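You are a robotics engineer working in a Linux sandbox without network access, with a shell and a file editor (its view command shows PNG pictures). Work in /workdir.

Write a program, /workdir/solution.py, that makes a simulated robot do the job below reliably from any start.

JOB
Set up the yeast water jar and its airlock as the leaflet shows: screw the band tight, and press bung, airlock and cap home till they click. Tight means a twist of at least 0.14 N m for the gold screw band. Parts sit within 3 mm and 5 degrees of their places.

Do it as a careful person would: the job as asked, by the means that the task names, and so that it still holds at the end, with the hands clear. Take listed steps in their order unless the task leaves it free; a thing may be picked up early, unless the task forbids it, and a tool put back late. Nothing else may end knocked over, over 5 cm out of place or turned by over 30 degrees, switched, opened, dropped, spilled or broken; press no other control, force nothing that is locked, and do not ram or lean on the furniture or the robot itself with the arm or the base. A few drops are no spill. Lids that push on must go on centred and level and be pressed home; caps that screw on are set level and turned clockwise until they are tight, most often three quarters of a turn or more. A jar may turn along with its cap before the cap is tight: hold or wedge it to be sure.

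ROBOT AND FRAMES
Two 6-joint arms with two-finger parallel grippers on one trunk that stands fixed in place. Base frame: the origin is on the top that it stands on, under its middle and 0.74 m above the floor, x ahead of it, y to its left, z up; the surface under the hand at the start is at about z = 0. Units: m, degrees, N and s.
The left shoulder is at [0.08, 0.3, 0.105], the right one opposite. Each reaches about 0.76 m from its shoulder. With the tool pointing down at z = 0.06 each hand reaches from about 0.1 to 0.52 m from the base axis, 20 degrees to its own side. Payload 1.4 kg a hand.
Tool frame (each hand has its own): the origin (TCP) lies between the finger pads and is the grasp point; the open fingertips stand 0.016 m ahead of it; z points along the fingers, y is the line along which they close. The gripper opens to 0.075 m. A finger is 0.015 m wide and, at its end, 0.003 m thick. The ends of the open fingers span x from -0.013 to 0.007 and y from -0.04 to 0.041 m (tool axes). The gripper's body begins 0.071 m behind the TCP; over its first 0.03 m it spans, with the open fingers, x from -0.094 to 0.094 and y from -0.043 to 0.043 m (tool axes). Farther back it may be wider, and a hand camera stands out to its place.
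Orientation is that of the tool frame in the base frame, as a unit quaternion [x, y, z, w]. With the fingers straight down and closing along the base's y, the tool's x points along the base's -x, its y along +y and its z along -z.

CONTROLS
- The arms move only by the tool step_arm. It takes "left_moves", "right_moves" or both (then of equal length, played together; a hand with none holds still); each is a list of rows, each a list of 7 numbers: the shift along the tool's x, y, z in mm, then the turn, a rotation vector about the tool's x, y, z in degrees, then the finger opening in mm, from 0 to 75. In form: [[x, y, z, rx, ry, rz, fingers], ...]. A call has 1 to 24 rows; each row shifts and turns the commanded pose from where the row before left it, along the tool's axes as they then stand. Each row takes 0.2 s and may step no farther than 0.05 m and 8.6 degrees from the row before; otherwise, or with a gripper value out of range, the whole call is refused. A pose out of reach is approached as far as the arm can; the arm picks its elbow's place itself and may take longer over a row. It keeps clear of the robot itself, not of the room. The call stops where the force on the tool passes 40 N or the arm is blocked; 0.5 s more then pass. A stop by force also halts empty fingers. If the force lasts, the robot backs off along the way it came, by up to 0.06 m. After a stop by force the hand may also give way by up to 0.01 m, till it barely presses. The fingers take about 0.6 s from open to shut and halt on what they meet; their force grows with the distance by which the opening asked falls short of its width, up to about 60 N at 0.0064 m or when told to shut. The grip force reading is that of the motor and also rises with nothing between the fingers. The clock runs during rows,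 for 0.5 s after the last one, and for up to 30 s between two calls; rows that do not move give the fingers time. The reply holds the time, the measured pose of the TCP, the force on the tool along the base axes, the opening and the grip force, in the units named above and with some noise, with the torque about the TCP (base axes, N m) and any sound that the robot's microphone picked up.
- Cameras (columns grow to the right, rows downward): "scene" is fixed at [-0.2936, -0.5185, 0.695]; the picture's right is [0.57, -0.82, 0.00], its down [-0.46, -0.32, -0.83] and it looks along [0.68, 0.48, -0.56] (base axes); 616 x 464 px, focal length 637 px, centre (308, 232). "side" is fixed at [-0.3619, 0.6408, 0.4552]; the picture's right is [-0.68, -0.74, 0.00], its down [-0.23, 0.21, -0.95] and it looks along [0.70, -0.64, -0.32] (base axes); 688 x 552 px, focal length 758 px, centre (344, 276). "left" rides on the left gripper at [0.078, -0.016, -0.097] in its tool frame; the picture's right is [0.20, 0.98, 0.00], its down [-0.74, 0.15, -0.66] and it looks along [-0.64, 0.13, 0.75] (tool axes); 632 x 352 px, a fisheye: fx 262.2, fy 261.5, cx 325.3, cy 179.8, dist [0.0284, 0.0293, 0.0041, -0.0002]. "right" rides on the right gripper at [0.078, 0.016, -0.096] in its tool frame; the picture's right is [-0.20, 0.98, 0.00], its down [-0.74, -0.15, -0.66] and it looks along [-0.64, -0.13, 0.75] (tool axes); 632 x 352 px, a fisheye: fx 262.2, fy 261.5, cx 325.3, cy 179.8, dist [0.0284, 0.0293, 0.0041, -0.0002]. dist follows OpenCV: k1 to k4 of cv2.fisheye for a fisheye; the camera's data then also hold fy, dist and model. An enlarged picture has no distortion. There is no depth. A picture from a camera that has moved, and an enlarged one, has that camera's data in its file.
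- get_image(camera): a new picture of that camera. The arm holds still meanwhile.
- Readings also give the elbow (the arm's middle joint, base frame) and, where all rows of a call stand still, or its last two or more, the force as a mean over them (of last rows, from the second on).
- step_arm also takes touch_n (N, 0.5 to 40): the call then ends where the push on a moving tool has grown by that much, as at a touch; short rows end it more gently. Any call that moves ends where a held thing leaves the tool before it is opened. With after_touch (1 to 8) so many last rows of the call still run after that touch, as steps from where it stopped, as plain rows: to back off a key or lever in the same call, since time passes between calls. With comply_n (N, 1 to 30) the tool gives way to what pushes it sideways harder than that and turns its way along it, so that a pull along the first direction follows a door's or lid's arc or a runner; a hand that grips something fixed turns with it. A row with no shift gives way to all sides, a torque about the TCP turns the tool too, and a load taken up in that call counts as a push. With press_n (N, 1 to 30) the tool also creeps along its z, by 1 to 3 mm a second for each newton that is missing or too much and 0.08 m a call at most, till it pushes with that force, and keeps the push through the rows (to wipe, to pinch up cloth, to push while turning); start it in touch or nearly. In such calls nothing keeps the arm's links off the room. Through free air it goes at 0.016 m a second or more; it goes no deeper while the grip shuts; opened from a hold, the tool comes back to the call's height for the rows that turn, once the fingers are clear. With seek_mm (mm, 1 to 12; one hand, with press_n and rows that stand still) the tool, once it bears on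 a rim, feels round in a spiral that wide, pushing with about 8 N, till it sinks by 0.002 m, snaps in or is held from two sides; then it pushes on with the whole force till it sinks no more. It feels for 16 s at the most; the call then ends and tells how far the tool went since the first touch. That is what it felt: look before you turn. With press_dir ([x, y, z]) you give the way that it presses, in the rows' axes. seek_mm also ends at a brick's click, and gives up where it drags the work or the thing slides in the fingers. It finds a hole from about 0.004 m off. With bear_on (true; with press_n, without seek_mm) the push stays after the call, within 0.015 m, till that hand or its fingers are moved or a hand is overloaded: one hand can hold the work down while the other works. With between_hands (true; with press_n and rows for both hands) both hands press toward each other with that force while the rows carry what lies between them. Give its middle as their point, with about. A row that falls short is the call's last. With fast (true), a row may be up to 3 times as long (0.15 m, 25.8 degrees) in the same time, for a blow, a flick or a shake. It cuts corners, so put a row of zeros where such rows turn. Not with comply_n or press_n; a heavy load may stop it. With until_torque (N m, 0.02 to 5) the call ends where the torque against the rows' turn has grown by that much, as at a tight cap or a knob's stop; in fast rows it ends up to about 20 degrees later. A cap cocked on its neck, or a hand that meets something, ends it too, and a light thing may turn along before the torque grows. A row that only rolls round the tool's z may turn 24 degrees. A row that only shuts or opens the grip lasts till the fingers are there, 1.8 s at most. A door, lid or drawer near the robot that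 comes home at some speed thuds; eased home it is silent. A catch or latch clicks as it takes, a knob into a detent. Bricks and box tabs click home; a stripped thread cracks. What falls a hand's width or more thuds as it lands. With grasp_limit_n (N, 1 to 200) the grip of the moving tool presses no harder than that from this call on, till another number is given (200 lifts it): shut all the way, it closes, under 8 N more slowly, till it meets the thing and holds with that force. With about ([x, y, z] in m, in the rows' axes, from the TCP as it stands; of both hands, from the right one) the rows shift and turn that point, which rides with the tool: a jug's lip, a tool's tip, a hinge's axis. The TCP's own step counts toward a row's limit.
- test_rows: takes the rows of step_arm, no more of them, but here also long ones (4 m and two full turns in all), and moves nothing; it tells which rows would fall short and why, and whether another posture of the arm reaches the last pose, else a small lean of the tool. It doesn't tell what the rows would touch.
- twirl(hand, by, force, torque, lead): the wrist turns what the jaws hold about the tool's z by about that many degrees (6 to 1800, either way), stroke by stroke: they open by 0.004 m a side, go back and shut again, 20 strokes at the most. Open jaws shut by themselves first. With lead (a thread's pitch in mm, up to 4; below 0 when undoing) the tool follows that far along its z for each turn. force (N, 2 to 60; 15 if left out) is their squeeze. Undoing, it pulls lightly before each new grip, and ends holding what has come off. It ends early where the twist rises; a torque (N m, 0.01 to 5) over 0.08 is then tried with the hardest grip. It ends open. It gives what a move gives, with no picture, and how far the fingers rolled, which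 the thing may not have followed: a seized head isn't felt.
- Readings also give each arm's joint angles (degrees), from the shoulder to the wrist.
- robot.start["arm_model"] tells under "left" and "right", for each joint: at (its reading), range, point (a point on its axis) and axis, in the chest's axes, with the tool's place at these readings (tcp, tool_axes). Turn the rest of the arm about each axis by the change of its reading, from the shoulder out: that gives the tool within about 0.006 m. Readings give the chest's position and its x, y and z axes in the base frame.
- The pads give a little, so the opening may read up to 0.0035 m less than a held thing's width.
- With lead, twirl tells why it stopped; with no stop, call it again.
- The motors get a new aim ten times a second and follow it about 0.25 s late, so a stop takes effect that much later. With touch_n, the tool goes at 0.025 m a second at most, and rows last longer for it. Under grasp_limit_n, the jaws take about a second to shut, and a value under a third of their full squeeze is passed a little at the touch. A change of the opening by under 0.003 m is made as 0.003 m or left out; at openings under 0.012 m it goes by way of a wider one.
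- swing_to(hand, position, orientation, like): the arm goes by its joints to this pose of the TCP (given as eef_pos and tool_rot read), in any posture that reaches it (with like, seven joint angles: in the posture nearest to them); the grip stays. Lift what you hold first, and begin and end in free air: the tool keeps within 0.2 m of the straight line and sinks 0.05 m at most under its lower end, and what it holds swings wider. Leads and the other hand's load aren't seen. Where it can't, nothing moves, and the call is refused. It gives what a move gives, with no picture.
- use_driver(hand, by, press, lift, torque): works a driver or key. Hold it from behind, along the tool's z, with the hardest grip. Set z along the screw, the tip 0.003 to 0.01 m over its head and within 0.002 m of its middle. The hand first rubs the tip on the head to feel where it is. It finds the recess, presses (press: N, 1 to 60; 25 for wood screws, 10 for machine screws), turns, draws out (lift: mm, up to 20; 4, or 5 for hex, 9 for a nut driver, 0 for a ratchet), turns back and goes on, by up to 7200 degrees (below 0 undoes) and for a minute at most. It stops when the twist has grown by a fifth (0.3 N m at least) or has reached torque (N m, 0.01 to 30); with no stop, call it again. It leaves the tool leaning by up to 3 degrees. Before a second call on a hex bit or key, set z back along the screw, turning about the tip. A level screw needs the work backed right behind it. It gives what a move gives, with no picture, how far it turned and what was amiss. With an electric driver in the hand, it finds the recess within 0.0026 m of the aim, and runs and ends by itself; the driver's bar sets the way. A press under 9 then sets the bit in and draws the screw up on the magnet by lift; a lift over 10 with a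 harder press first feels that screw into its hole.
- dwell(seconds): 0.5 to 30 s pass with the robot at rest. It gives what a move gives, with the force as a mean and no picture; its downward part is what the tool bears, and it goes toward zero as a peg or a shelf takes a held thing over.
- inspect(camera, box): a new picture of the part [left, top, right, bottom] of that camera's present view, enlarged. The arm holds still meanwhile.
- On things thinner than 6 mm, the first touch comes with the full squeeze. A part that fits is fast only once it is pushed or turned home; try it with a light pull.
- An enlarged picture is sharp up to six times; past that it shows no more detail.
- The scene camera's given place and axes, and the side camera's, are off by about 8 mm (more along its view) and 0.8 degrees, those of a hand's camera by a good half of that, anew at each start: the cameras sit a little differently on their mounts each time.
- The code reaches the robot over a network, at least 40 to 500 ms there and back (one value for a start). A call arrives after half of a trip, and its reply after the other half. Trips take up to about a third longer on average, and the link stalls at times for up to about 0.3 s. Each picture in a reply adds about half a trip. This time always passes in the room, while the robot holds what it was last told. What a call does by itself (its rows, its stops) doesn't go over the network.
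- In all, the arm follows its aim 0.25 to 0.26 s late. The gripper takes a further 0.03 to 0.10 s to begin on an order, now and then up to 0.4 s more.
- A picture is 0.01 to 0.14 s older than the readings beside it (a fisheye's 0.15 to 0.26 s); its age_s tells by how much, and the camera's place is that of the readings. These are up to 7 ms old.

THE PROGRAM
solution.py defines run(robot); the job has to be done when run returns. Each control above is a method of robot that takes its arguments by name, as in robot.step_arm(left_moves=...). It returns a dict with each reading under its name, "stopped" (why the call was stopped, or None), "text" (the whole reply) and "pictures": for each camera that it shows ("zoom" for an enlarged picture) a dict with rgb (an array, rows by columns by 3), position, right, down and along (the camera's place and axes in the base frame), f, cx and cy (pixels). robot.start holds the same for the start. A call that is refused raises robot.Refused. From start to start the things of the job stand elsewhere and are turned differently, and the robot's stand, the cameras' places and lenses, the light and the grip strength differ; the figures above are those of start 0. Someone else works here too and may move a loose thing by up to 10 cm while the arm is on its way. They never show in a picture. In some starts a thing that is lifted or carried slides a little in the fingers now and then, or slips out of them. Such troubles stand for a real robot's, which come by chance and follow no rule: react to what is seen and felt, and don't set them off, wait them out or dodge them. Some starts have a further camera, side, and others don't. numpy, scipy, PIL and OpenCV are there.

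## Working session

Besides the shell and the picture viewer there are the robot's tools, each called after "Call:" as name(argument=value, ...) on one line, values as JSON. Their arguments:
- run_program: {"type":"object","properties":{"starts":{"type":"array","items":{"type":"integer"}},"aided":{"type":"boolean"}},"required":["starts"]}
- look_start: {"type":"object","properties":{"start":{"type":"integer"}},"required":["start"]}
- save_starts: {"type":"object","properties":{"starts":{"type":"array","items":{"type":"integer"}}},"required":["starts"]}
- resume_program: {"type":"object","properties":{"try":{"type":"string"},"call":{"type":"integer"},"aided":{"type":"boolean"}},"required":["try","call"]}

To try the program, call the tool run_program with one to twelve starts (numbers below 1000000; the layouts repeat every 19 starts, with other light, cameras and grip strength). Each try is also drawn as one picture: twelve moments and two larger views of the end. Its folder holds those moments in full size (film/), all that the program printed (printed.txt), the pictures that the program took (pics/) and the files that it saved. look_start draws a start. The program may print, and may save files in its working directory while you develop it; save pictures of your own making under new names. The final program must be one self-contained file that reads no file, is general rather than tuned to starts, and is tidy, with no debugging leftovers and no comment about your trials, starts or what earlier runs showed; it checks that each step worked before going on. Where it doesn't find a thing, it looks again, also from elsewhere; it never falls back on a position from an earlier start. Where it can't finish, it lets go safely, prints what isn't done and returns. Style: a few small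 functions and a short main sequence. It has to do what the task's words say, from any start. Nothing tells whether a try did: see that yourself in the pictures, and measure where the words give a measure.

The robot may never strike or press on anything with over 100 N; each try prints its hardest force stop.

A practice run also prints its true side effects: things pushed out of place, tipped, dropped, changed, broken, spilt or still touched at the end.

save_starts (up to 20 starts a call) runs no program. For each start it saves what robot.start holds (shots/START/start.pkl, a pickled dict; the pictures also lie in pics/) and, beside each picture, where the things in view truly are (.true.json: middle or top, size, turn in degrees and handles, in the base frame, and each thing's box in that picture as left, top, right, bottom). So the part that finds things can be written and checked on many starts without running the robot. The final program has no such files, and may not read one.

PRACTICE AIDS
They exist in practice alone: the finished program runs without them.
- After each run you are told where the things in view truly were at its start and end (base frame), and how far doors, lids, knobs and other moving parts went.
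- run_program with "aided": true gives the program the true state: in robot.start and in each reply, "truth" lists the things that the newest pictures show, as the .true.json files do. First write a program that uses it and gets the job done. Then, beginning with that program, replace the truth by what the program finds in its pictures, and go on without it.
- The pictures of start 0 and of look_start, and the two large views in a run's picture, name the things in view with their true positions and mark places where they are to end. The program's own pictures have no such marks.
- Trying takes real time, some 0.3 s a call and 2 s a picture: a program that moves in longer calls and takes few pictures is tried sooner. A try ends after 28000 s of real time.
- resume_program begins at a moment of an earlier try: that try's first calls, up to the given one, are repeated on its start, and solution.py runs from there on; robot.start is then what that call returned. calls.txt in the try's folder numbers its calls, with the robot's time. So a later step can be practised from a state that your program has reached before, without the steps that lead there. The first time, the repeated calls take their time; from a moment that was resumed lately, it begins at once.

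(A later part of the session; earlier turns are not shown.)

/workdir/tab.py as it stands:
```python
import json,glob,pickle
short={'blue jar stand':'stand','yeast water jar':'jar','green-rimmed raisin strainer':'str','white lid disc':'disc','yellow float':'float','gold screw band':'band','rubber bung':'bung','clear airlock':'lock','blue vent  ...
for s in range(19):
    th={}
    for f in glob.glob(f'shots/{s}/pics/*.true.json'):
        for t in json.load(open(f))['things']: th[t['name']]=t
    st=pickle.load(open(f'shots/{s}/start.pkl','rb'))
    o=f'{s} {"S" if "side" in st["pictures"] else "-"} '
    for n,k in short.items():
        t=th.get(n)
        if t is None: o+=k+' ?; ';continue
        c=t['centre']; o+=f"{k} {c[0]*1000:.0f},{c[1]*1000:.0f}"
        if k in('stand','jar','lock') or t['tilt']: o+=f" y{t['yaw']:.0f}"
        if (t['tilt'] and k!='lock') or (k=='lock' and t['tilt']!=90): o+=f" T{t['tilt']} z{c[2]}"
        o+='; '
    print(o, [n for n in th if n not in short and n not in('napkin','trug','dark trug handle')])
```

Call:
run_program(starts=[1], aided=true)

```text
start 1: the program ran to its end; ended at 1 s after 4 calls; force stops 0; side effects: none; picture: runs/002_start1/film.png
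truly, at the start (base frame, m): blue jar stand middle [0.357, 0.101, 0.032], turned 108.0 degrees; yeast water jar middle [0.49, 0.179, 0.075], turned -169.0 degrees; green-rimmed raisin strainer middle [0.225, 0.218, 0.027], turned -116.0 degrees; white lid disc middle [0.321, 0.251, 0.022], turned 177.0 degrees; yellow float middle [0.175, 0.042, 0.012], turned -90.0 degrees; gold screw band middle [0.505, 0.3, 0.022], turned -50.0 degrees; rubber bung middle [0.229, -0.094, 0.024], turned 87.0 degrees; clear airlock middle [0.44, -0.038, 0.031], turned -11.0 degrees; blue vent cap middle [0.367, -0.177, 0.018], turned 69.0 degrees; airlock rest middle [0.41, -0.095, 0.023], turned -90.0 degrees; airlock board middle [0.37, 0.07, 0.006], turned -90.0 degrees; airlock leaflet middle [0.65, -0.155, 0.133], turned -90.0 degrees; napkin middle [0.548, -0.566, 0.026], its own corners [[0.475, -0.494, 0.001], [0.531, -0.618, 0.001], [0.5, -0.659, 0.01], [0.69, -0.5, 0.003]], 23% lying open; dark trug handle middle [0.425, 0.69, 0.008], turned -90.0 degrees; trug middle [0.593, 0.683, 0.065], turned -94.0 degrees
truly, at the end (base frame, m): blue jar stand middle [0.357, 0.101, 0.032], turned 108.0 degrees; yeast water jar middle [0.49, 0.179, 0.075], turned -169.0 degrees; green-rimmed raisin strainer middle [0.225, 0.218, 0.027], turned -116.0 degrees; white lid disc middle [0.321, 0.251, 0.022], turned 177.0 degrees; yellow float middle [0.175, 0.042, 0.012], turned -90.0 degrees; gold screw band middle [0.505, 0.3, 0.022], turned -50.0 degrees; rubber bung middle [0.229, -0.094, 0.024], turned 87.0 degrees; clear airlock middle [0.44, -0.038, 0.031], turned -11.0 degrees; blue vent cap middle [0.367, -0.177, 0.018], turned 69.0 degrees; airlock rest middle [0.41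, -0.095, 0.023], turned -90.0 degrees; airlock board middle [0.37, 0.07, 0.006], turned -90.0 degrees; airlock leaflet middle [0.65, -0.155, 0.133], turned -90.0 degrees; napkin middle [0.548, -0.566, 0.026], its own corners [[0.475, -0.494, 0.001], [0.531, -0.618, 0.001], [0.5, -0.659, 0.01], [0.69, -0.5, 0.003]], 23% lying open; dark trug handle middle [0.425, 0.69, 0.008], turned -90.0 degrees; trug middle [0.593, 0.683, 0.065], turned -94.0 degrees
2.12 times; it has an f, cx and cy of its own
{'position': array([0.4327, 0.0479, 1.0852]), 'right': array([-0.4845,  0.8748,  0.    ]), 'down': array([ 0.862 ,  0.4774, -0.1704]), 'along': array([-0.1491, -0.0826, -0.9854]), 'f': 1058.4, 'cx': 654.2, 'cy': -28.8, 'age_s': 0.022} (464, 616, 3)
```

```bash
cd /workdir; ls -R runs; cat runs/002_start1/printed.txt runs/002_start1/calls.txt | head -40; python3 -c "
from PIL import Image
import glob
fs=sorted(glob.glob('runs/002_start1/pics/*zoom*.png'))
M=Image.new('RGB',(1240,930))
for j,f in enumerate(fs[:4]): M.paste(Image.open(f).rotate(210-360,Image.BICUBIC),((j%2)*620,(j//2)*465))
M.save('pics/l.png')
"
```

```text
runs:
002_start1

runs/002_start1:
calls.txt
film
film.png
pics
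printed.txt
solution.py

runs/002_start1/film:
00_0s.png
01_0s.png
02_0s.png
03_0s.png
04_0s.png
05_0s.png
06_1s.png
07_1s.png
08_1s.png
09_1s.png
10_1s.png
11_1s.png

runs/002_start1/pics:
000_left.json
000_left.png
000_right.json
000_right.png
000_scene.json
000_scene.png
000_side.json
000_side.png
001_zoom.json
001_zoom.png
002_zoom.json
002_zoom.png
003_zoom.json
003_zoom.png
004_zoom.json
004_zoom.png
2.12 times; it has an f, cx and cy of its own
{'position': array([0.4327, 0.0479, 1.0852]), 'right': array([-0.4845,  0.8748,  0.    ]), 'down': array([ 0.862 ,  0.4774, -0.1704]), 'along': array([-0.1491, -0.0826, -0.9854]), 'f': 1058.4, 'cx': 654.2, 'cy': -28.8, 'age_s': 0.022} (464, 616, 3)
1 0.1 s inspect
2 0.2 s inspect
3 0.4 s inspect
4 0.5 s inspect
```

View /workdir/pics/l.png

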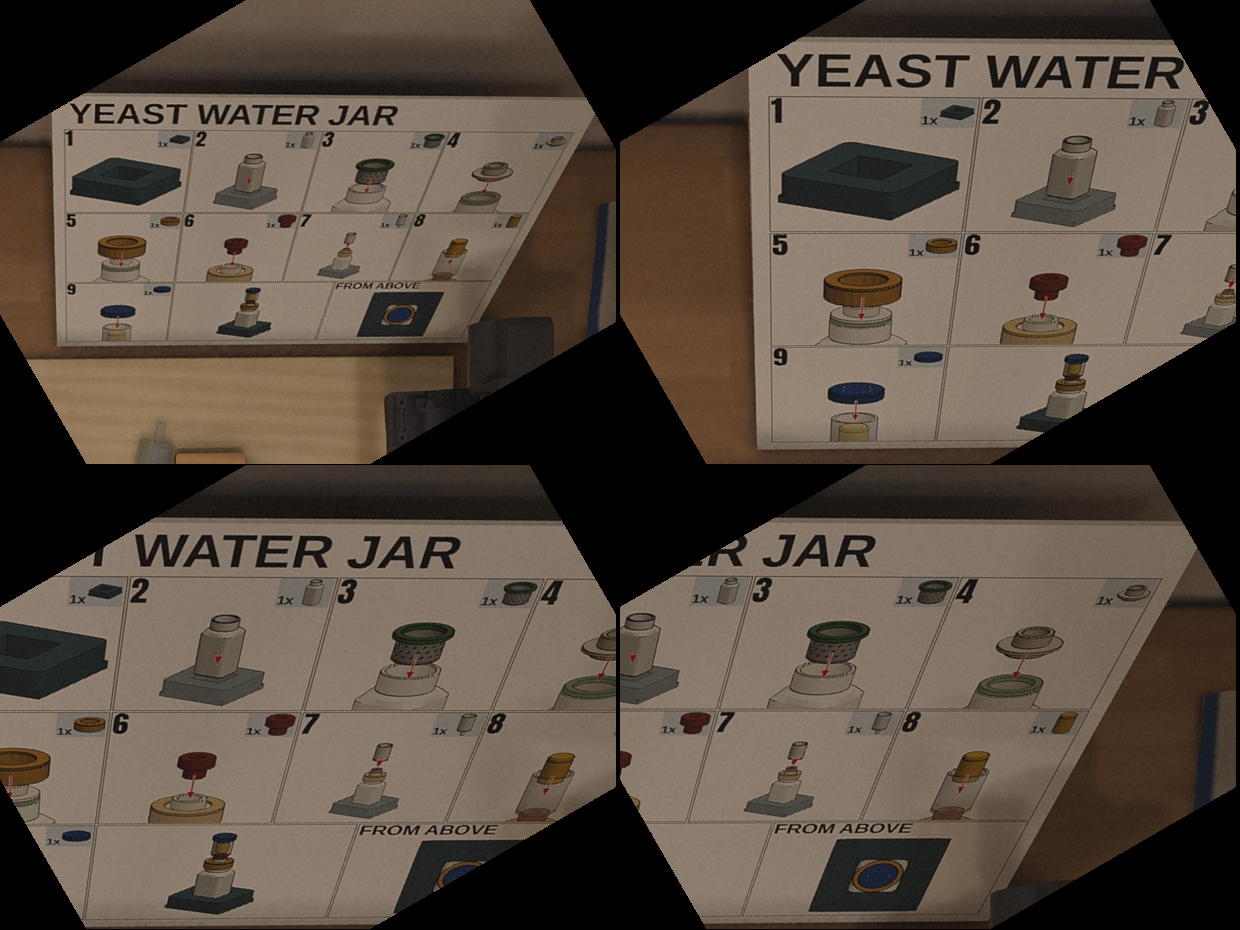

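View /workdir/runs/002_start1/film.png

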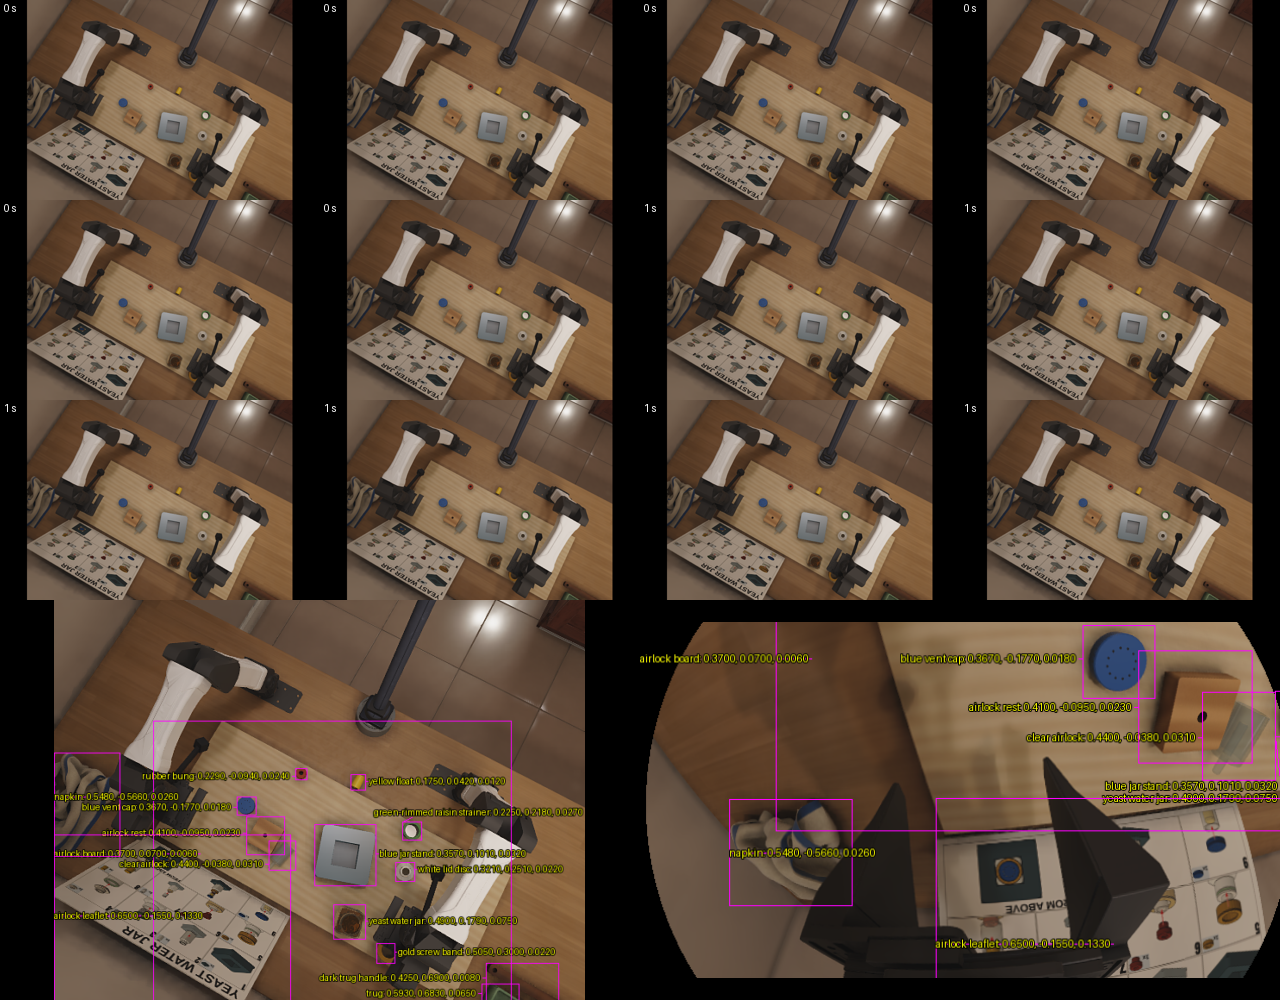

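```bash
cd /workdir; cat > solution.py <<'E'
import numpy as np, os, time
from scipy.spatial.transform import Rotation as Rot
def run(robot):
    print(os.getcwd(), os.listdir('.'), os.path.exists('/workdir/tab.py'), os.cpu_count())
    print([a for a in dir(robot) if not a.startswith('_')])
    def show(r):
        print(r['text']); print(list(r.keys()), list(r.get('pictures',{}))); print()
    t=time.time()
    show(robot.step_arm(left_moves=[[0,0,-20,0,0,0,75]]))
    print(time.time()-t)
    for i in range(4):
        r=robot.step_arm(left_moves=[[0,0,0,0,0,0,75]]); print(r['time_s'],r['left_eef_pos'],r['left_tool_rot'],r['left_joint angles'],r['left_contact_force'])
    for i in range(12):
        r=robot.step_arm(left_moves=[[0,1,0,0,0,0,75]]); print(r['time_s'],r['left_eef_pos'],r['left_tool_rot'],r['left_joint angles'],r['left_contact_force'])
    for i in range(12):
        r=robot.step_arm(left_moves=[[0,-1,0,0,0,0,75]]); print(r['time_s'],r['left_eef_pos'],r['left_tool_rot'],r['left_joint angles'],r['left_contact_force'])
    for i in range(12):
        r=robot.step_arm(left_moves=[[1,0,0,0,0,0,75]]); print(r['time_s'],r['left_eef_pos'],r['left_tool_rot'],r['left_joint angles'],r['left_contact_force'])
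    for i in range(12):
        r=robot.step_arm(left_moves=[[-1,0,0,0,0,0,75]]); print(r['time_s'],r['left_eef_pos'],r['left_tool_rot'],r['left_joint angles'],r['left_contact_force'])
    print(time.time()-t)
    show(robot.test_rows(left_moves=[[0,0,-150,0,0,0,75]]))
    show(robot.get_image(camera='left'))
    print(time.time()-t)
    r=robot.inspect(camera='left',box=[250,30,360,140]); show(r)
    print({k: v for k, v in r['pictures']['zoom'].items() if k != 'rgb'}, r['pictures']['zoom']['rgb'].shape)
    r=robot.inspect(camera='left',box=[200,100,430,230]); show(r)
    print({k: v for k, v in r['pictures']['zoom'].items() if k != 'rgb'}, r['pictures']['zoom']['rgb'].shape)
    print(time.time()-t)
    print(r.get('truth'))
    show(robot.dwell(seconds=1))
E
```

```text
(no output)
```

Call:
run_program(starts=[0], aided=true)

```text
start 0: the program ran to its end; ended at 42 s after 58 calls; force stops 0; side effects: none; picture: runs/003_start0/film.png
truly, at the start (base frame, m): blue jar stand middle [0.335, 0.037, 0.032], turned 177.0 degrees; yeast water jar middle [0.444, 0.188, 0.075], turned 178.0 degrees; green-rimmed raisin strainer middle [0.225, 0.233, 0.027], turned -21.0 degrees; white lid disc middle [0.31, 0.33, 0.022], turned -90.0 degrees; yellow float middle [0.25, -0.186, 0.03], turned -43.0 degrees; gold screw band middle [0.385, 0.278, 0.022], turned -8.0 degrees; rubber bung middle [0.212, 0.076, 0.024], turned -100.0 degrees; clear airlock middle [0.344, -0.156, 0.031], turned 12.0 degrees; blue vent cap middle [0.344, -0.229, 0.018], turned -39.0 degrees; airlock rest middle [0.41, -0.095, 0.023], turned -90.0 degrees; airlock board middle [0.37, 0.07, 0.006], turned -90.0 degrees; airlock leaflet middle [0.645, -0.17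, 0.133], turned -90.0 degrees; napkin middle [0.548, -0.566, 0.026], its own corners [[0.475, -0.494, 0.001], [0.531, -0.618, 0.001], [0.5, -0.659, 0.01], [0.69, -0.5, 0.003]], 23% lying open; dark trug handle middle [0.425, 0.69, 0.008], turned -90.0 degrees; trug middle [0.593, 0.667, 0.065], turned -93.0 degrees
truly, at the end (base frame, m): blue jar stand middle [0.335, 0.037, 0.032], turned 177.0 degrees; yeast water jar middle [0.444, 0.188, 0.075], turned 178.0 degrees; green-rimmed raisin strainer middle [0.225, 0.233, 0.027], turned -21.0 degrees; white lid disc middle [0.31, 0.33, 0.022], turned -90.0 degrees; yellow float middle [0.25, -0.186, 0.03], turned -43.0 degrees; gold screw band middle [0.385, 0.278, 0.022], turned -8.0 degrees; rubber bung middle [0.212, 0.076, 0.024], turned -100.0 degrees; clear airlock middle [0.344, -0.156, 0.031], turned 12.0 degrees; blue vent cap middle [0.344, -0.229, 0.018], turned -39.0 degrees; airlock rest middle [0.41, -0.095, 0.023], turned -90.0 degrees; airlock board middle [0.37, 0.07, 0.006], turned -90.0 degrees; airlock leaflet middle [0.645, -0.17, 0.133], turned -90.0 degrees; napkin middle [0.548, -0.566, 0.026], its own corners [[0.475, -0.494, 0.001], [0.531, -0.618, 0.001], [0.5, -0.659, 0.01], [0.69, -0.5, 0.003]], 23% lying open; dark trug handle middle [0.425, 0.69, 0.008], turned -90.0 degrees; trug middle [0.593, 0.667, 0.065], turned -93.0 degrees
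tre': [0.344, -0.156, 0.031], 'size': [0.038, 0.038, 0.075], 'yaw': 12.0, 'tilt': 90, 'foot_top_z': [0.012, 0.05]}, {'name': 'blue vent cap', 'centre': [0.344, -0.229, 0.018], 'size': [0.045, 0.045, 0.012], 'yaw': -39.0, 'tilt': 0, 'foot_top_z': [0.012, 0.024]}, {'name': 'airlock rest', 'centre': [0.41, -0.095, 0.023], 'size': [0.07, 0.07, 0.022], 'yaw': -90.0, 'tilt': 0, 'foot_top_z': [0.012, 0.034]}, {'name': 'airlock board', 'centre': [0.37, 0.07, 0.006], 'size': [0.84, 0.34, 0.012], 'yaw': -90.0, 'tilt': 0, 'foot_top_z': [0.0, 0.012]}, {'name': 'airlock leaflet', 'centre': [0.645, -0.17, 0.133], 'size': [0.42, 0.193, 0.265], 'yaw': -90.0, 'tilt': 0, 'foot_top_z': [0.0, 0.265]}, {'name': 'napkin', 'centre': [0.548, -0.566, 0.026], 'corners': [[0.467, -0.635, 0.035], [0.609, -0.662, 0.004], [0.69, -0.5, 0.003], [0.479, -0.483, 0.011]], 'top_z': 0.079, 'own_corners': [[0.475, -0.494, 0.001], [0.531, -0.618, 0.001], [0.5, -0.659, 0.01], [0.69, -0.5, 0.003]], 'lies_open': 0.23}, {'name': 'dark trug handle', 'centre': [0.425, 0.69, 0.008], 'size': [0.314, 0.024, 0.016], 'yaw': -90.0, 'tilt': 0, 'foot_top_z': [0.0, 0.016]}, {'name': 'trug', 'centre': [0.593, 0.667, 0.065], 'size': [0.3, 0.262, 0.129], 'yaw': -93.0, 'tilt': 0, 'foot_top_z': [0.0, 0.129]}]
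time_s: 42.4
left_eef_pos: [0.3948, 0.2952, 0.1337]
left_tool_rot: [0.0, 1.0, -0.007, -0.003]
left_contact_force: [-3.1, -0.5, -2.4]
left_mean force: [-3.52, 0.31, -1.83]
left_wrist_torque: [-0.01, -0.01, -0.01]
left_finger_gap: 0.0751
left_grip_force: 0.2
left_joint angles: [0.4, 24.4, 0.0, 72.9, 82.9, 89.2, 0.4]
left_elbow: [0.1889, 0.2991, 0.345]
right_eef_pos: [0.398, -0.2935, 0.1209]
right_tool_rot: [0.003, 1.0, 0.007, -0.011]
right_contact_force: [0.8, 0.0, 0.3]
right_mean force: [-0.16, 0.06, 0.04]
right_wrist_torque: [-0.06, 0.0, 0.01]
right_finger_gap: 0.0751
right_grip_force: 0.1
right_joint angles: [0.6, 26.0, 0.0, 73.7, 81.6, 89.1, 0.9]
right_elbow: [0.196, -0.2989, 0.342]
chest position: [0.0001, -0.0, 0.105]
chest axes: [[1.0, 0.0, 0.0], [0.0, 1.0, 0.0], [0.0, 0.0, 1.0]]
['stopped', 'text', 'time_s', 'left_eef_pos', 'left_tool_rot', 'left_contact_force', 'left_mean force', 'left_wrist_torque', 'left_finger_gap', 'left_grip_force', 'left_joint angles', 'left_elbow', 'right_eef_pos', 'right_tool_rot', 'right_contact_force', 'right_mean force', 'right_wrist_torque', 'right_finger_gap', 'right_grip_force', 'right_joint angles', 'right_elbow', 'chest position', 'chest axes', 'truth', 'pictures'] []
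```

```bash
cd /workdir; cat runs/003*/printed.txt; ls runs/003*/pics | head -30
```

```text
/workdir/runs/003_start0 ['.link', 'solution.py', 'printed.txt', 'pics'] True 2
['Refused', 'start']
time_s: 1.3
left_eef_pos: [0.3948, 0.293, 0.1297]
left_tool_rot: [-0.004, 1.0, -0.007, -0.009]
left_contact_force: [-1.9, -0.1, -0.7]
left_wrist_torque: [-0.01, -0.01, -0.03]
left_finger_gap: 0.0751
left_grip_force: 0.1
left_joint angles: [0.6, 25.1, 0.0, 72.9, 82.9, 89.2, 1.1]
left_elbow: [0.192, 0.2979, 0.3439]
right_eef_pos: [0.3981, -0.2934, 0.121]
right_tool_rot: [0.003, 1.0, 0.007, -0.011]
right_contact_force: [-0.2, -0.3, -0.3]
right_wrist_torque: [-0.02, 0.02, -0.01]
right_finger_gap: 0.0751
right_grip_force: 0.1
right_joint angles: [0.6, 26.0, 0.0, 73.7, 81.6, 89.1, 0.9]
right_elbow: [0.196, -0.2989, 0.342]
left joints allow a turn about the tool's z of: [120.0, -120.0]
chest position: [0.0001, -0.0, 0.105]
chest axes: [[1.0, 0.0, 0.0], [0.0, 1.0, 0.0], [0.0, 0.0, 1.0]]
['stopped', 'text', 'time_s', 'left_eef_pos', 'left_tool_rot', 'left_contact_force', 'left_wrist_torque', 'left_finger_gap', 'left_grip_force', 'left_joint angles', 'left_elbow', 'right_eef_pos', 'right_tool_rot', 'right_contact_force', 'right_wrist_torque', 'right_finger_gap', 'right_grip_force', 'right_joint angles', 'right_elbow', "left joints allow a turn about the tool's z of", 'chest position', 'chest axes', 'truth', 'pictures'] []

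1.5924925804138184
2.0 [0.3948, 0.293, 0.1297] [-0.004, 1.0, -0.007, -0.009] [0.6, 25.1, 0.0, 72.9, 83.0, 89.2, 1.1] [-2.0, -0.2, -1.8]
2.8 [0.3948, 0.293, 0.1298] [-0.004, 1.0, -0.007, -0.009] [0.6, 25.1, 0.0, 72.9, 83.0, 89.2, 1.1] [-2.2, -0.3, -1.7]
3.5 [0.3949, 0.293, 0.1298] [-0.004, 1.0, -0.007, -0.009] [0.6, 25.1, 0.0, 72.9, 83.0, 89.2, 1.1] [-2.5, -0.5, -0.2]
4.3 [0.395, 0.293, 0.1299] [-0.004, 1.0, -0.007, -0.008] [0.6, 25.1, 0.0, 72.9, 83.0, 89.2, 1.1] [-1.5, 0.8, -1.5]
5.1 [0.3948, 0.2933, 0.13] [-0.004, 1.0, -0.007, -0.009] [0.6, 25.1, 0.0, 72.8, 83.0, 89.2, 1.1] [-2.0, -0.8, -1.6]
5.8 [0.3949, 0.2935, 0.13] [-0.005, 1.0, -0.007, -0.009] [0.6, 25.1, 0.0, 72.8, 83.0, 89.2, 1.1] [-1.4, -0.3, -2.2]
6.6 [0.395, 0.2936, 0.1302] [-0.005, 1.0, -0.007, -0.009] [0.5, 25.1, 0.0, 72.8, 83.0, 89.2, 1.1] [-2.4, -0.3, -1.3]
7.3 [0.3951, 0.2939, 0.1303] [-0.005, 1.0, -0.007, -0.009] [0.5, 25.1, 0.0, 72.8, 83.0, 89.2, 1.1] [-2.5, -0.1, -1.2]
8.1 [0.3951, 0.2943, 0.1304] [-0.006, 1.0, -0.007, -0.008] [0.4, 25.1, 0.0, 72.8, 83.0, 89.2, 1.1] [-2.6, -0.1, -2.0]
8.8 [0.3951, 0.2959, 0.1303] [-0.008, 1.0, -0.007, -0.008] [0.1, 25.1, 0.0, 72.8, 83.0, 89.2, 1.0] [-2.4, -0.6, -1.5]
9.6 [0.3953, 0.2973, 0.1302] [-0.008, 1.0, -0.007, -0.008] [0.0, 25.1, 0.0, 72.7, 83.0, 89.2, 0.9] [-2.1, -0.2, -2.3]
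10.3 [0.3952, 0.2981, 0.1305] [-0.008, 1.0, -0.007, -0.008] [-0.2, 25.1, 0.0, 72.7, 83.0, 89.2, 0.7] [-1.1, -0.9, -1.9]
11.1 [0.3952, 0.2982, 0.1305] [-0.008, 1.0, -0.007, -0.008] [-0.2, 25.1, 0.0, 72.7, 83.0, 89.2, 0.7] [-2.3, -0.5, -1.6]
11.9 [0.3954, 0.3, 0.1303] [-0.008, 1.0, -0.007, -0.008] [-0.5, 25.1, 0.0, 72.7, 83.1, 89.2, 0.5] [-2.2, -0.1, -1.2]
12.6 [0.3955, 0.3002, 0.1304] [-0.008, 1.0, -0.007, -0.008] [-0.5, 25.1, 0.0, 72.7, 83.1, 89.2, 0.4] [-1.9, -0.3, -1.4]
13.4 [0.3954, 0.3016, 0.1307] [-0.008, 1.0, -0.007, -0.008] [-0.7, 25.1, 0.0, 72.7, 83.1, 89.2, 0.2] [-1.2, -0.7, -1.0]
14.1 [0.3956, 0.3018, 0.1307] [-0.008, 1.0, -0.007, -0.007] [-0.7, 25.2, 0.0, 72.7, 83.0, 89.2, 0.2] [-2.1, 0.1, -1.2]
14.9 [0.3957, 0.3019, 0.1307] [-0.008, 1.0, -0.007, -0.007] [-0.7, 25.2, 0.0, 72.6, 83.0, 89.2, 0.2] [-1.7, -0.2, -1.8]
15.6 [0.3957, 0.3017, 0.1307] [-0.008, 1.0, -0.007, -0.007] [-0.7, 25.2, 0.0, 72.6, 83.0, 89.2, 0.2] [-1.8, -0.8, -0.7]
16.4 [0.3958, 0.3011, 0.1308] [-0.007, 1.0, -0.007, -0.007] [-0.6, 25.2, 0.0, 72.6, 83.0, 89.2, 0.2] [-1.8, -0.2, -2.4]
17.1 [0.3958, 0.3007, 0.1306] [-0.006, 1.0, -0.007, -0.007] [-0.5, 25.2, 0.0, 72.6, 83.0, 89.2, 0.2] [-1.9, 0.2, -1.5]
17.9 [0.396, 0.2997, 0.1307] [-0.005, 1.0, -0.007, -0.007] [-0.4, 25.2, 0.0, 72.6, 83.0, 89.2, 0.2] [-1.7, 0.3, -1.8]
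18.6 [0.396, 0.2996, 0.1308] [-0.005, 1.0, -0.007, -0.007] [-0.4, 25.2, 0.0, 72.6, 83.0, 89.2, 0.2] [-1.1, 0.8, -0.7]
19.4 [0.396, 0.2994, 0.1308] [-0.005, 1.0, -0.007, -0.007] [-0.4, 25.2, 0.0, 72.6, 83.0, 89.2, 0.3] [-1.6, 0.7, -0.8]
20.1 [0.3961, 0.2993, 0.1308] [-0.005, 1.0, -0.007, -0.006] [-0.3, 25.2, 0.0, 72.6, 83.0, 89.2, 0.3] [-0.3, 0.1, -0.3]
20.9 [0.3961, 0.2988, 0.1307] [-0.004, 1.0, -0.007, -0.007] [-0.3, 25.2, 0.0, 72.5, 83.0, 89.2, 0.3] [-1.4, 0.6, -0.9]
21.7 [0.396, 0.2978, 0.1308] [-0.003, 1.0, -0.007, -0.007] [0.0, 25.2, 0.0, 72.5, 83.0, 89.2, 0.3] [-2.6, 0.0, -2.0]
22.4 [0.3961, 0.2974, 0.1308] [-0.003, 1.0, -0.007, -0.006] [0.0, 25.2, 0.0, 72.5, 83.0, 89.2, 0.3] [-1.7, 0.1, -1.8]
23.2 [0.396, 0.2965, 0.1311] [-0.001, 1.0, -0.007, -0.006] [0.2, 25.2, 0.0, 72.5, 83.1, 89.2, 0.3] [-0.5, 0.0, -0.6]
23.9 [0.396, 0.2965, 0.1311] [-0.001, 1.0, -0.007, -0.006] [0.2, 25.2, 0.0, 72.5, 83.1, 89.2, 0.3] [-0.3, 0.9, -1.1]
24.7 [0.3961, 0.2965, 0.1312] [-0.001, 1.0, -0.007, -0.006] [0.2, 25.1, 0.0, 72.5, 83.0, 89.2, 0.3] [1.0, 0.7, -1.2]
25.4 [0.3962, 0.2965, 0.1313] [-0.001, 1.0, -0.007, -0.006] [0.2, 25.1, 0.0, 72.5, 83.0, 89.2, 0.3] [1.7, 0.9, 1.2]
26.2 [0.3961, 0.2964, 0.1313] [-0.001, 1.0, -0.007, -0.005] [0.2, 25.1, 0.0, 72.5, 83.0, 89.2, 0.3] [1.9, 0.0, 1.4]
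26.9 [0.3946, 0.296, 0.13] [-0.001, 1.0, -0.007, -0.009] [0.2, 25.1, 0.0, 72.9, 83.0, 89.2, 0.3] [2.6, 0.3, 0.8]
27.7 [0.3937, 0.296, 0.1294] [-0.001, 1.0, -0.007, -0.01] [0.2, 25.1, 0.0, 73.1, 83.0, 89.2, 0.3] [3.0, 0.8, 0.7]
28.4 [0.3919, 0.2959, 0.1276] [-0.001, 1.0, -0.007, -0.015] [0.2, 25.1, 0.0, 73.6, 83.0, 89.2, 0.3] [3.0, 0.4, 1.2]
29.2 [0.39, 0.2959, 0.1273] [-0.001, 1.0, -0.007, -0.017] [0.2, 24.8, 0.0, 74.2, 83.0, 89.2, 0.3] [2.7, 1.9, 1.4]
29.9 [0.3883, 0.2958, 0.127] [-0.001, 1.0, -0.007, -0.018] [0.3, 24.5, 0.0, 74.6, 82.9, 89.2, 0.3] [4.4, 1.1, 1.2]
30.7 [0.3878, 0.2957, 0.1272] [-0.001, 1.0, -0.007, -0.018] [0.3, 24.3, 0.0, 74.8, 82.9, 89.2, 0.3] [2.3, 0.3, 1.2]
31.5 [0.3872, 0.2959, 0.1275] [-0.001, 1.0, -0.007, -0.018] [0.3, 24.2, 0.0, 75.0, 82.8, 89.2, 0.3] [3.8, 0.7, 1.1]
32.2 [0.3872, 0.2959, 0.1276] [-0.001, 1.0, -0.007, -0.018] [0.3, 24.2, 0.0, 75.0, 82.8, 89.2, 0.3] [1.9, -0.3, 1.3]
33.0 [0.3871, 0.2959, 0.1276] [-0.001, 1.0, -0.007, -0.018] [0.3, 24.2, 0.0, 75.0, 82.8, 89.2, 0.3] [2.6, 0.4, 0.3]
33.7 [0.387, 0.2958, 0.1275] [-0.001, 1.0, -0.007, -0.018] [0.3, 24.2, 0.0, 75.0, 82.9, 89.2, 0.3] [0.5, 0.1, 0.0]
34.5 [0.387, 0.2958, 0.1275] [-0.001, 1.0, -0.007, -0.018] [0.3, 24.2, 0.0, 75.0, 82.9, 89.2, 0.3] [0.3, 0.6, -0.6]
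35.2 [0.387, 0.2958, 0.1276] [-0.001, 1.0, -0.007, -0.018] [0.3, 24.2, 0.0, 75.0, 82.9, 89.2, 0.3] [-1.0, 0.8, -0.8]
36.0 [0.387, 0.2957, 0.1276] [0.0, 1.0, -0.007, -0.018] [0.3, 24.2, 0.0, 75.0, 82.9, 89.2, 0.4] [-1.4, 1.0, -0.2]
36.8 [0.3876, 0.2956, 0.1281] [0.0, 1.0, -0.007, -0.017] [0.3, 24.2, 0.0, 74.8, 82.9, 89.2, 0.4] [-2.9, 0.2, -1.7]
37.5 [0.389, 0.2956, 0.1291] [0.0, 1.0, -0.007, -0.014] [0.3, 24.2, 0.0, 74.5, 82.9, 89.2, 0.4] [-2.2, 0.3, -2.5]
38.3 [0.3901, 0.2956, 0.1303] [0.0, 1.0, -0.007, -0.011] [0.3, 24.2, 0.0, 74.1, 82.9, 89.2, 0.4] [-2.1, 0.4, -1.9]
39.0 [0.3912, 0.2955, 0.1314] [0.0, 1.0, -0.007, -0.009] [0.3, 24.3, 0.0, 73.8, 82.9, 89.2, 0.4] [-2.4, -0.5, -1.0]
39.8 [0.3929, 0.2954, 0.1328] [0.0, 1.0, -0.007, -0.005] [0.3, 24.3, 0.0, 73.4, 82.9, 89.2, 0.4] [-3.6, 0.1, -2.0]
40.5 [0.3941, 0.2953, 0.1334] [0.0, 1.0, -0.007, -0.003] [0.3, 24.3, 0.0, 73.1, 82.9, 89.2, 0.4] [-3.6, 0.6, -1.8]
48.187519550323486
left hand would fall short: row 1 (row 1: joint 4 at its end (1 is at the shoulder); short by 0.132 m and 0.0 degrees; no clear posture reaches the last pose from here; it does with the tool turned by [0.0, -30.0, 0.0] degrees about the base axes)
['stopped', 'text', 'left hand would fall short', 'truth', 'pictures'] []

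taken
['stopped', 'text', 'taken', 'truth', 'pictures'] ['left']

49.835763931274414
4.83 times; it has an f, cx and cy of its own
['stopped', 'text', '4.83 times; it has an f, cx and cy of its own', 'truth', 'pictures'] ['zoom']

{'position': array([0.3165, 0.2809, 0.2308]), 'right': array([-0.2027,  0.9791, -0.0123]), 'down': array([0.7428, 0.162 , 0.6497]), 'along': array([ 0.6381,  0.1226, -0.7601]), 'f': 1266.5, 'cx': 429.6, 'cy': 826.2, 'age_s': 0.232} (632, 632, 3)
2.51 times; it has an f, cx and cy of its own
['stopped', 'text', '2.51 times; it has an f, cx and cy of its own', 'truth', 'pictures'] ['zoom']

{'position': array([0.3166, 0.2809, 0.2307]), 'right': array([-0.2027,  0.9791, -0.0122]), 'down': array([0.7428, 0.162 , 0.6497]), 'along': array([ 0.6381,  0.1226, -0.7602]), 'f': 657.7, 'cx': 347.6, 'cy': 358.3, 'age_s': 0.222} (632, 632, 3)
52.55112957954407
[{'name': 'blue jar stand', 'centre': [0.335, 0.037, 0.032], 'size': [0.13, 0.13, 0.04], 'yaw': 177.0, 'tilt': 0, 'foot_top_z': [0.012, 0.052]}, {'name': 'yeast water jar', 'centre': [0.444, 0.188, 0.075], 'size': [0.058, 0.058, 0.126], 'yaw': 178.0, 'tilt': 0, 'foot_top_z': [0.012, 0.138]}, {'name': 'green-rimmed raisin strainer', 'centre': [0.225, 0.233, 0.027], 'size': [0.046, 0.046, 0.029], 'yaw': -21.0, 'tilt': 0, 'foot_top_z': [0.012, 0.041]}, {'name': 'white lid disc', 'centre': [0.31, 0.33, 0.022], 'size': [0.046, 0.046, 0.02], 'yaw': -90.0, 'tilt': 0, 'foot_top_z': [0.012, 0.032]}, {'name': 'yellow float', 'centre': [0.25, -0.186, 0.03], 'size': [0.024, 0.024, 0.035], 'yaw': -43.0, 'tilt': 0, 'foot_top_z': [0.012, 0.047]}, {'name': 'gold screw band', 'centre': [0.385, 0.278, 0.022], 'size': [0.057, 0.057, 0.02], 'yaw': -8.0, 'tilt': 0, 'foot_top_z': [0.012, 0.033]}, {'name': 'rubber bung', 'centre':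 [0.212, 0.076, 0.024], 'size': [0.028, 0.028, 0.023], 'yaw': -100.0, 'tilt': 0, 'foot_top_z': [0.012, 0.035]}, {'name': 'clear airlock', 'centre': [0.344, -0.156, 0.031], 'size': [0.038, 0.038, 0.075], 'yaw': 12.0, 'tilt': 90, 'foot_top_z': [0.012, 0.05]}, {'name': 'blue vent cap', 'centre': [0.344, -0.229, 0.018], 'size': [0.045, 0.045, 0.012], 'yaw': -39.0, 'tilt': 0, 'foot_top_z': [0.012, 0.024]}, {'name': 'airlock rest', 'centre': [0.41, -0.095, 0.023], 'size': [0.07, 0.07, 0.022], 'yaw': -90.0, 'tilt': 0, 'foot_top_z': [0.012, 0.034]}, {'name': 'airlock board', 'centre': [0.37, 0.07, 0.006], 'size': [0.84, 0.34, 0.012], 'yaw': -90.0, 'tilt': 0, 'foot_top_z': [0.0, 0.012]}, {'name': 'airlock leaflet', 'centre': [0.645, -0.17, 0.133], 'size': [0.42, 0.193, 0.265], 'yaw': -90.0, 'tilt': 0, 'foot_top_z': [0.0, 0.265]}, {'name': 'napkin', 'centre': [0.548, -0.566, 0.026], 'corners': [[0.467, -0.635, 0.035], [0.609, -0.662, 0.004], [0.69, -0.5, 0.003], [0.479, -0.483, 0.011]], 'top_z': 0.079, 'own_corners': [[0.475, -0.494, 0.001], [0.531, -0.618, 0.001], [0.5, -0.659, 0.01], [0.69, -0.5, 0.003]], 'lies_open': 0.23}, {'name': 'dark trug handle', 'centre': [0.425, 0.69, 0.008], 'size': [0.314, 0.024, 0.016], 'yaw': -90.0, 'tilt': 0, 'foot_top_z': [0.0, 0.016]}, {'name': 'trug', 'centre': [0.593, 0.667, 0.065], 'size': [0.3, 0.262, 0.129], 'yaw': -93.0, 'tilt': 0, 'foot_top_z': [0.0, 0.129]}]
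time_s: 42.4
left_eef_pos: [0.3948, 0.2952, 0.1337]
left_tool_rot: [0.0, 1.0, -0.007, -0.003]
left_contact_force: [-3.1, -0.5, -2.4]
left_mean force: [-3.52, 0.31, -1.83]
left_wrist_torque: [-0.01, -0.01, -0.01]
left_finger_gap: 0.0751
left_grip_force: 0.2
left_joint angles: [0.4, 24.4, 0.0, 72.9, 82.9, 89.2, 0.4]
left_elbow: [0.1889, 0.2991, 0.345]
right_eef_pos: [0.398, -0.2935, 0.1209]
right_tool_rot: [0.003, 1.0, 0.007, -0.011]
right_contact_force: [0.8, 0.0, 0.3]
right_mean force: [-0.16, 0.06, 0.04]
right_wrist_torque: [-0.06, 0.0, 0.01]
right_finger_gap: 0.0751
right_grip_force: 0.1
right_joint angles: [0.6, 26.0, 0.0, 73.7, 81.6, 89.1, 0.9]
right_elbow: [0.196, -0.2989, 0.342]
chest position: [0.0001, -0.0, 0.105]
chest axes: [[1.0, 0.0, 0.0], [0.0, 1.0, 0.0], [0.0, 0.0, 1.0]]
['stopped', 'text', 'time_s', 'left_eef_pos', 'left_tool_rot', 'left_contact_force', 'left_mean force', 'left_wrist_torque', 'left_finger_gap', 'left_grip_force', 'left_joint angles', 'left_elbow', 'right_eef_pos', 'right_tool_rot', 'right_contact_force', 'right_mean force', 'right_wrist_torque', 'right_finger_gap', 'right_grip_force', 'right_joint angles', 'right_elbow', 'chest position', 'chest axes', 'truth', 'pictures'] []

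000_left.json
000_left.png
000_right.json
000_right.png
000_scene.json
000_scene.png
000_side.json
000_side.png
062_left.json
062_left.png
063_zoom.json
063_zoom.png
064_zoom.json
064_zoom.png
```

```bash
mkdir -p /workdir/dev; cd /workdir; cat > dev/kin0.py <<'E'
import numpy as np, pickle
from scipy.spatial.transform import Rotation as Rot
J=[0,1,3,4,5,6]
def pose(R,p):
    T=np.eye(4);T[:3,:3]=R;T[:3,3]=p;return T
def rv(v): return Rot.from_rotvec(v).as_matrix()
def down(yaw=0,tilt=0,roll=0):
    """tool z down, tilted outward by tilt toward azimuth yaw"""
    return Rot.from_euler('ZYZ',[yaw,180-tilt,roll],degrees=True).as_matrix()
class Arm:
    def __init__(s,robot,side):
        s.robot,s.side=robot,side
        st=robot.start; m=st['arm_model'][side]; c=np.array([0,0,0.105])
        s.at=np.radians(m['at'])[J]; s.rng=np.radians(m['range'])[J]
        s.pt=np.array(m['point'])[J]+c; s.ax=np.array(m['axis'])[J]; s.ax/=np.linalg.norm(s.ax,axis=1)[:,None]
        s.T0=pose(Rot.from_matrix(np.array(m['tool_axes']).T).as_matrix(),np.array(m['tcp'])+c)
        s.read(st); s.cmd=s.T.copy(); s.open=75; s.log=[]
    def read(s,r):
        s.r=r
        s.T=pose(Rot.from_quat(r[s.side+'_tool_rot']).as_matrix(),r[s.side+'_eef_pos'])
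        s.q=np.radians(r[s.side+'_joint angles'])[J]
        s.F=np.array(r[s.side+'_contact_force']); s.gap=r[s.side+'_finger_gap']
    def fk(s,q,jac=False):
        T=np.eye(4);A=[];P=[]
        for a,p,d in zip(s.ax,s.pt,q-s.at):
            A.append(T[:3,:3]@a);P.append(T[:3,:3]@p+T[:3,3])
            R=rv(a*d);T=T@pose(R,p-R@p)
        T=T@s.T0
        if not jac: return T
        A=np.array(A);return T,np.vstack([np.cross(A,T[:3,3]-np.array(P)).T,A.T])
    def ik(s,T,q=None):
        q=(s.q if q is None else q).copy()
        for i in range(60):
            F,Jm=s.fk(q,True)
            e=np.r_[T[:3,3]-F[:3,3],Rot.from_matrix(T[:3,:3]@F[:3,:3].T).as_rotvec()]
            if np.abs(e).max()<1e-6: return q
            d=np.linalg.solve(Jm.T@Jm+1e-6*np.eye(6),Jm.T@e); q+=d*min(1,0.3/np.abs(d).max())
        return None
    def margin(s,q): return -99 if q is None else np.degrees(np.minimum(q-s.rng[:,0],s.rng[:,1]-q).min())
    def rows(s,Ts,opening=None):
        out=[];C=s.cmd
        for T in Ts:
            D=np.linalg.inv(C)@T
            out.append([*(D[:3,3]*1000),*Rot.from_matrix(D[:3,:3]).as_rotvec(degrees=True),s.open if opening is None else opening]);C=T
        return [[float(x) for x in r] for r in out]
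    def send(s,Ts,opening=None,**k):
        for i in range(0,len(Ts),24):
            r=s.robot.step_arm(**{s.side+'_moves':s.rows(Ts[i:i+24],opening)},**k)
            s.cmd=Ts[i:i+24][-1].copy(); s.read(r)
            s.log.append((s.cmd.copy(),r))
            if opening is not None: s.open=opening
            if r['stopped']: print('STOP',r['stopped']);break
        return r
    def line(s,T,step=0.03,ang=8):
        w=Rot.from_matrix(T[:3,:3]@s.cmd[:3,:3].T).as_rotvec();d=T[:3,3]-s.cmd[:3,3]
        n=max(1,int(np.ceil(max(np.linalg.norm(d)/step,np.degrees(np.linalg.norm(w))/ang))))
        return [pose(rv(w*i/n)@s.cmd[:3,:3],s.cmd[:3,3]+d*i/n) for i in range(1,n+1)]
    def go(s,T,step=0.03,ang=8,**k): return s.send(s.line(T,step,ang),**k)
    def goq(s,q,**k):
        q0=s.ik(s.cmd);n=1
        while True:
            Ts=[s.fk(q0+(q-q0)*i/n) for i in range(1,n+1)];R=np.array(s.rows(Ts))
            if np.linalg.norm(R[:,:3],axis=1).max()<40 and np.linalg.norm(R[:,3:6],axis=1).max()<8.3: break
            n+=1
        return s.send(Ts,**k)
def project(c,P):
    P=np.asarray(P,float)-c['position'];x,y,z=P@c['right'],P@c['down'],P@c['along']
    if c.get('model')=='fisheye':
        r=np.hypot(x,y);t=np.arctan2(r,z);k=c['dist'];t2=t*t
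        g=t*(1+t2*(k[0]+t2*(k[1]+t2*(k[2]+t2*k[3]))))/np.maximum(r,1e-12)
        return np.stack([c['cx']+c['f']*x*g,c['cy']+c['fy']*y*g],-1)
    return np.stack([c['cx']+c['f']*x/z,c['cy']+c['f']*y/z],-1)
E
cat > dev/t1.py <<'E'
import sys;sys.path.insert(0,'/workdir/dev')
from kin0 import *
class R: start=pickle.load(open('/workdir/shots/0/start.pkl','rb'))
a=Arm(R,'left')
print(np.round(a.fk(np.radians([0,0,90,0,90,0])),4))
print(np.round(down(0,0),2))
q=np.radians([0,0,90,0,90,0])
T,Jm=a.fk(q,True);print(np.round(Jm,4))
# min tilt vs radius/height
for z in (0.02,0.06,0.1,0.13,0.145,0.16,0.18,0.2,0.22,0.25,0.28):
    o=[]
    for r in np.arange(0.10,0.62,0.04):
        for t in range(-30,91,1):
            q=a.ik(pose(down(0,t),[0.06+r,0.3,z]),a.at)
            if a.margin(q)>2: break
        else: t=99
        o.append(t)
    print(z,o)
print(np.arange(0.10,0.62,0.04))
E
python3 dev/t1.py
```

```text
[[ 0.000e+00  1.000e-04  1.000e+00  5.653e-01]
 [ 1.000e-04  1.000e+00 -1.000e-04  2.999e-01]
 [-1.000e+00  1.000e-04  0.000e+00  3.850e-01]
 [ 0.000e+00  0.000e+00  0.000e+00  1.000e+00]]
[[-1.  0.  0.]
 [ 0.  1.  0.]
 [-0.  0. -1.]]
[[-1.000e-04  2.800e-01  1.590e-02 -4.400e-02  1.000e-04 -0.000e+00]
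 [-5.053e-01 -0.000e+00 -0.000e+00  0.000e+00  1.663e-01 -4.400e-02]
 [-0.000e+00 -4.853e-01 -4.853e-01 -2.403e-01  0.000e+00  0.000e+00]
 [ 0.000e+00  0.000e+00  0.000e+00  0.000e+00 -0.000e+00 -1.000e+00]
 [ 0.000e+00  1.000e+00  1.000e+00  1.000e+00  0.000e+00  1.000e-04]
 [-1.000e+00  0.000e+00  0.000e+00  0.000e+00  1.000e+00  0.000e+00]]
0.02 [-30, -30, -30, -30, -30, -27, -20, -14, -7, 0, 8, 18, 27]
0.06 [-30, -30, -30, -30, -25, -20, -15, -9, -3, 4, 12, 21, 30]
0.1 [-26, -26, -23, -20, -16, -12, -8, -3, 3, 9, 16, 25, 33]
0.13 [-6, -12, -13, -12, -9, -6, -2, 2, 7, 13, 20, 28, 37]
0.145 [3, -5, -7, -7, -5, -3, 1, 5, 9, 15, 22, 30, 38]
0.16 [11, 2, -2, -3, -2, 0, 3, 7, 12, 17, 24, 32, 40]
0.18 [19, 9, 5, 3, 3, 5, 7, 11, 15, 20, 27, 35, 43]
0.2 [27, 16, 11, 8, 8, 9, 11, 14, 18, 23, 30, 38, 45]
0.22 [32, 23, 17, 14, 13, 13, 15, 18, 22, 27, 33, 41, 48]
0.25 [40, 31, 25, 21, 20, 20, 21, 24, 27, 32, 38, 45, 52]
0.28 [46, 38, 32, 28, 27, 26, 27, 29, 32, 37, 43, 50, 57]
[0.1  0.14 0.18 0.22 0.26 0.3  0.34 0.38 0.42 0.46 0.5  0.54 0.58]
```

```bash
cd /workdir; cat >> dev/kin0.py <<'E'
def camT(c): return pose(np.array([c['right'],c['down'],c['along']]).T,c['position'])
def handcam(a):
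    c=a.robot.start['pictures'][a.side]
    T=pose(Rot.from_quat(a.robot.start[a.side+'_tool_rot']).as_matrix(),a.robot.start[a.side+'_eef_pos'])
    return np.linalg.inv(T)@camT(c)
def cam_now(a):
    c=dict(a.robot.start['pictures'][a.side]);T=a.T@handcam(a)
    c.update(position=T[:3,3],right=T[:3,0],down=T[:3,1],along=T[:3,2]);return c
def view_pose(a,P,elev,dist,daz=0,up=18):
    X=handcam(a);ray=X[:3,:3]@np.array([0,-np.sin(np.radians(up)),np.cos(np.radians(up))])
    az=np.degrees(np.arctan2(P[1]-a.pt[0][1],P[0]-a.pt[0][0]))+daz
    R=down(az,90-elev-np.degrees(np.arctan2(-ray[0],ray[2])))
    return pose(R,np.array(P)-R@(X[:3,3]+ray*dist))
def zoom(robot,name,c,P,size):
    u=project(c,P);d=np.linalg.norm(np.array(P)-c['position']);h=c['f']*size/d/2
    H,W=c['rgb'].shape[:2]
    b=[max(0,u[0]-h),max(0,u[1]-h),min(W,u[0]+h),min(H,u[1]+h)]
    return robot.inspect(camera=name,box=[int(round(x)) for x in b])
E
cat > solution.py <<'E'
import sys;sys.path.insert(0,'/workdir/dev')
from kin0 import *
def run(robot):
    th={t['name']:t for t in robot.start['truth']}
    out=[]
    L,Rr=Arm(robot,'left'),Arm(robot,'right')
    for a,names in ((L,['gold screw band','white lid disc','green-rimmed raisin strainer','rubber bung','blue jar stand','yeast water jar']),(Rr,['blue vent cap','clear airlock','yellow float','airlock rest'])):
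        home=a.ik(pose(down(0,25),[0.3,a.pt[0][1],0.25]))
        a.goq(home)
        for n in names:
            P=th[n]['centre']; big=max(th[n]['size'])
            for elev in (80,55,30,15):
                for dist in np.arange(0.16+big*0.6,0.4,0.02):
                    T=view_pose(a,P,elev,dist); q=a.ik(T,a.at)
                    cam=(T@handcam(a))[:3,3]
                    if a.margin(q)>1 and T[2,3]>(0.17 if a is L else 0.09) and cam[2]>0.09: break
                else:
                    print('skip',n,elev);continue
                a.goq(q); robot.dwell(seconds=0.5)
                r0=robot.get_image(camera=a.side)
                r=zoom(robot,a.side,r0['pictures'][a.side],P,big*1.3+0.03)
                out.append((n,elev,a.r,r0['pictures'][a.side],r['pictures']['zoom']))
        a.goq(home)
    pickle.dump(out,open('views.pkl','wb'))
E
```

```text
(no output)
```

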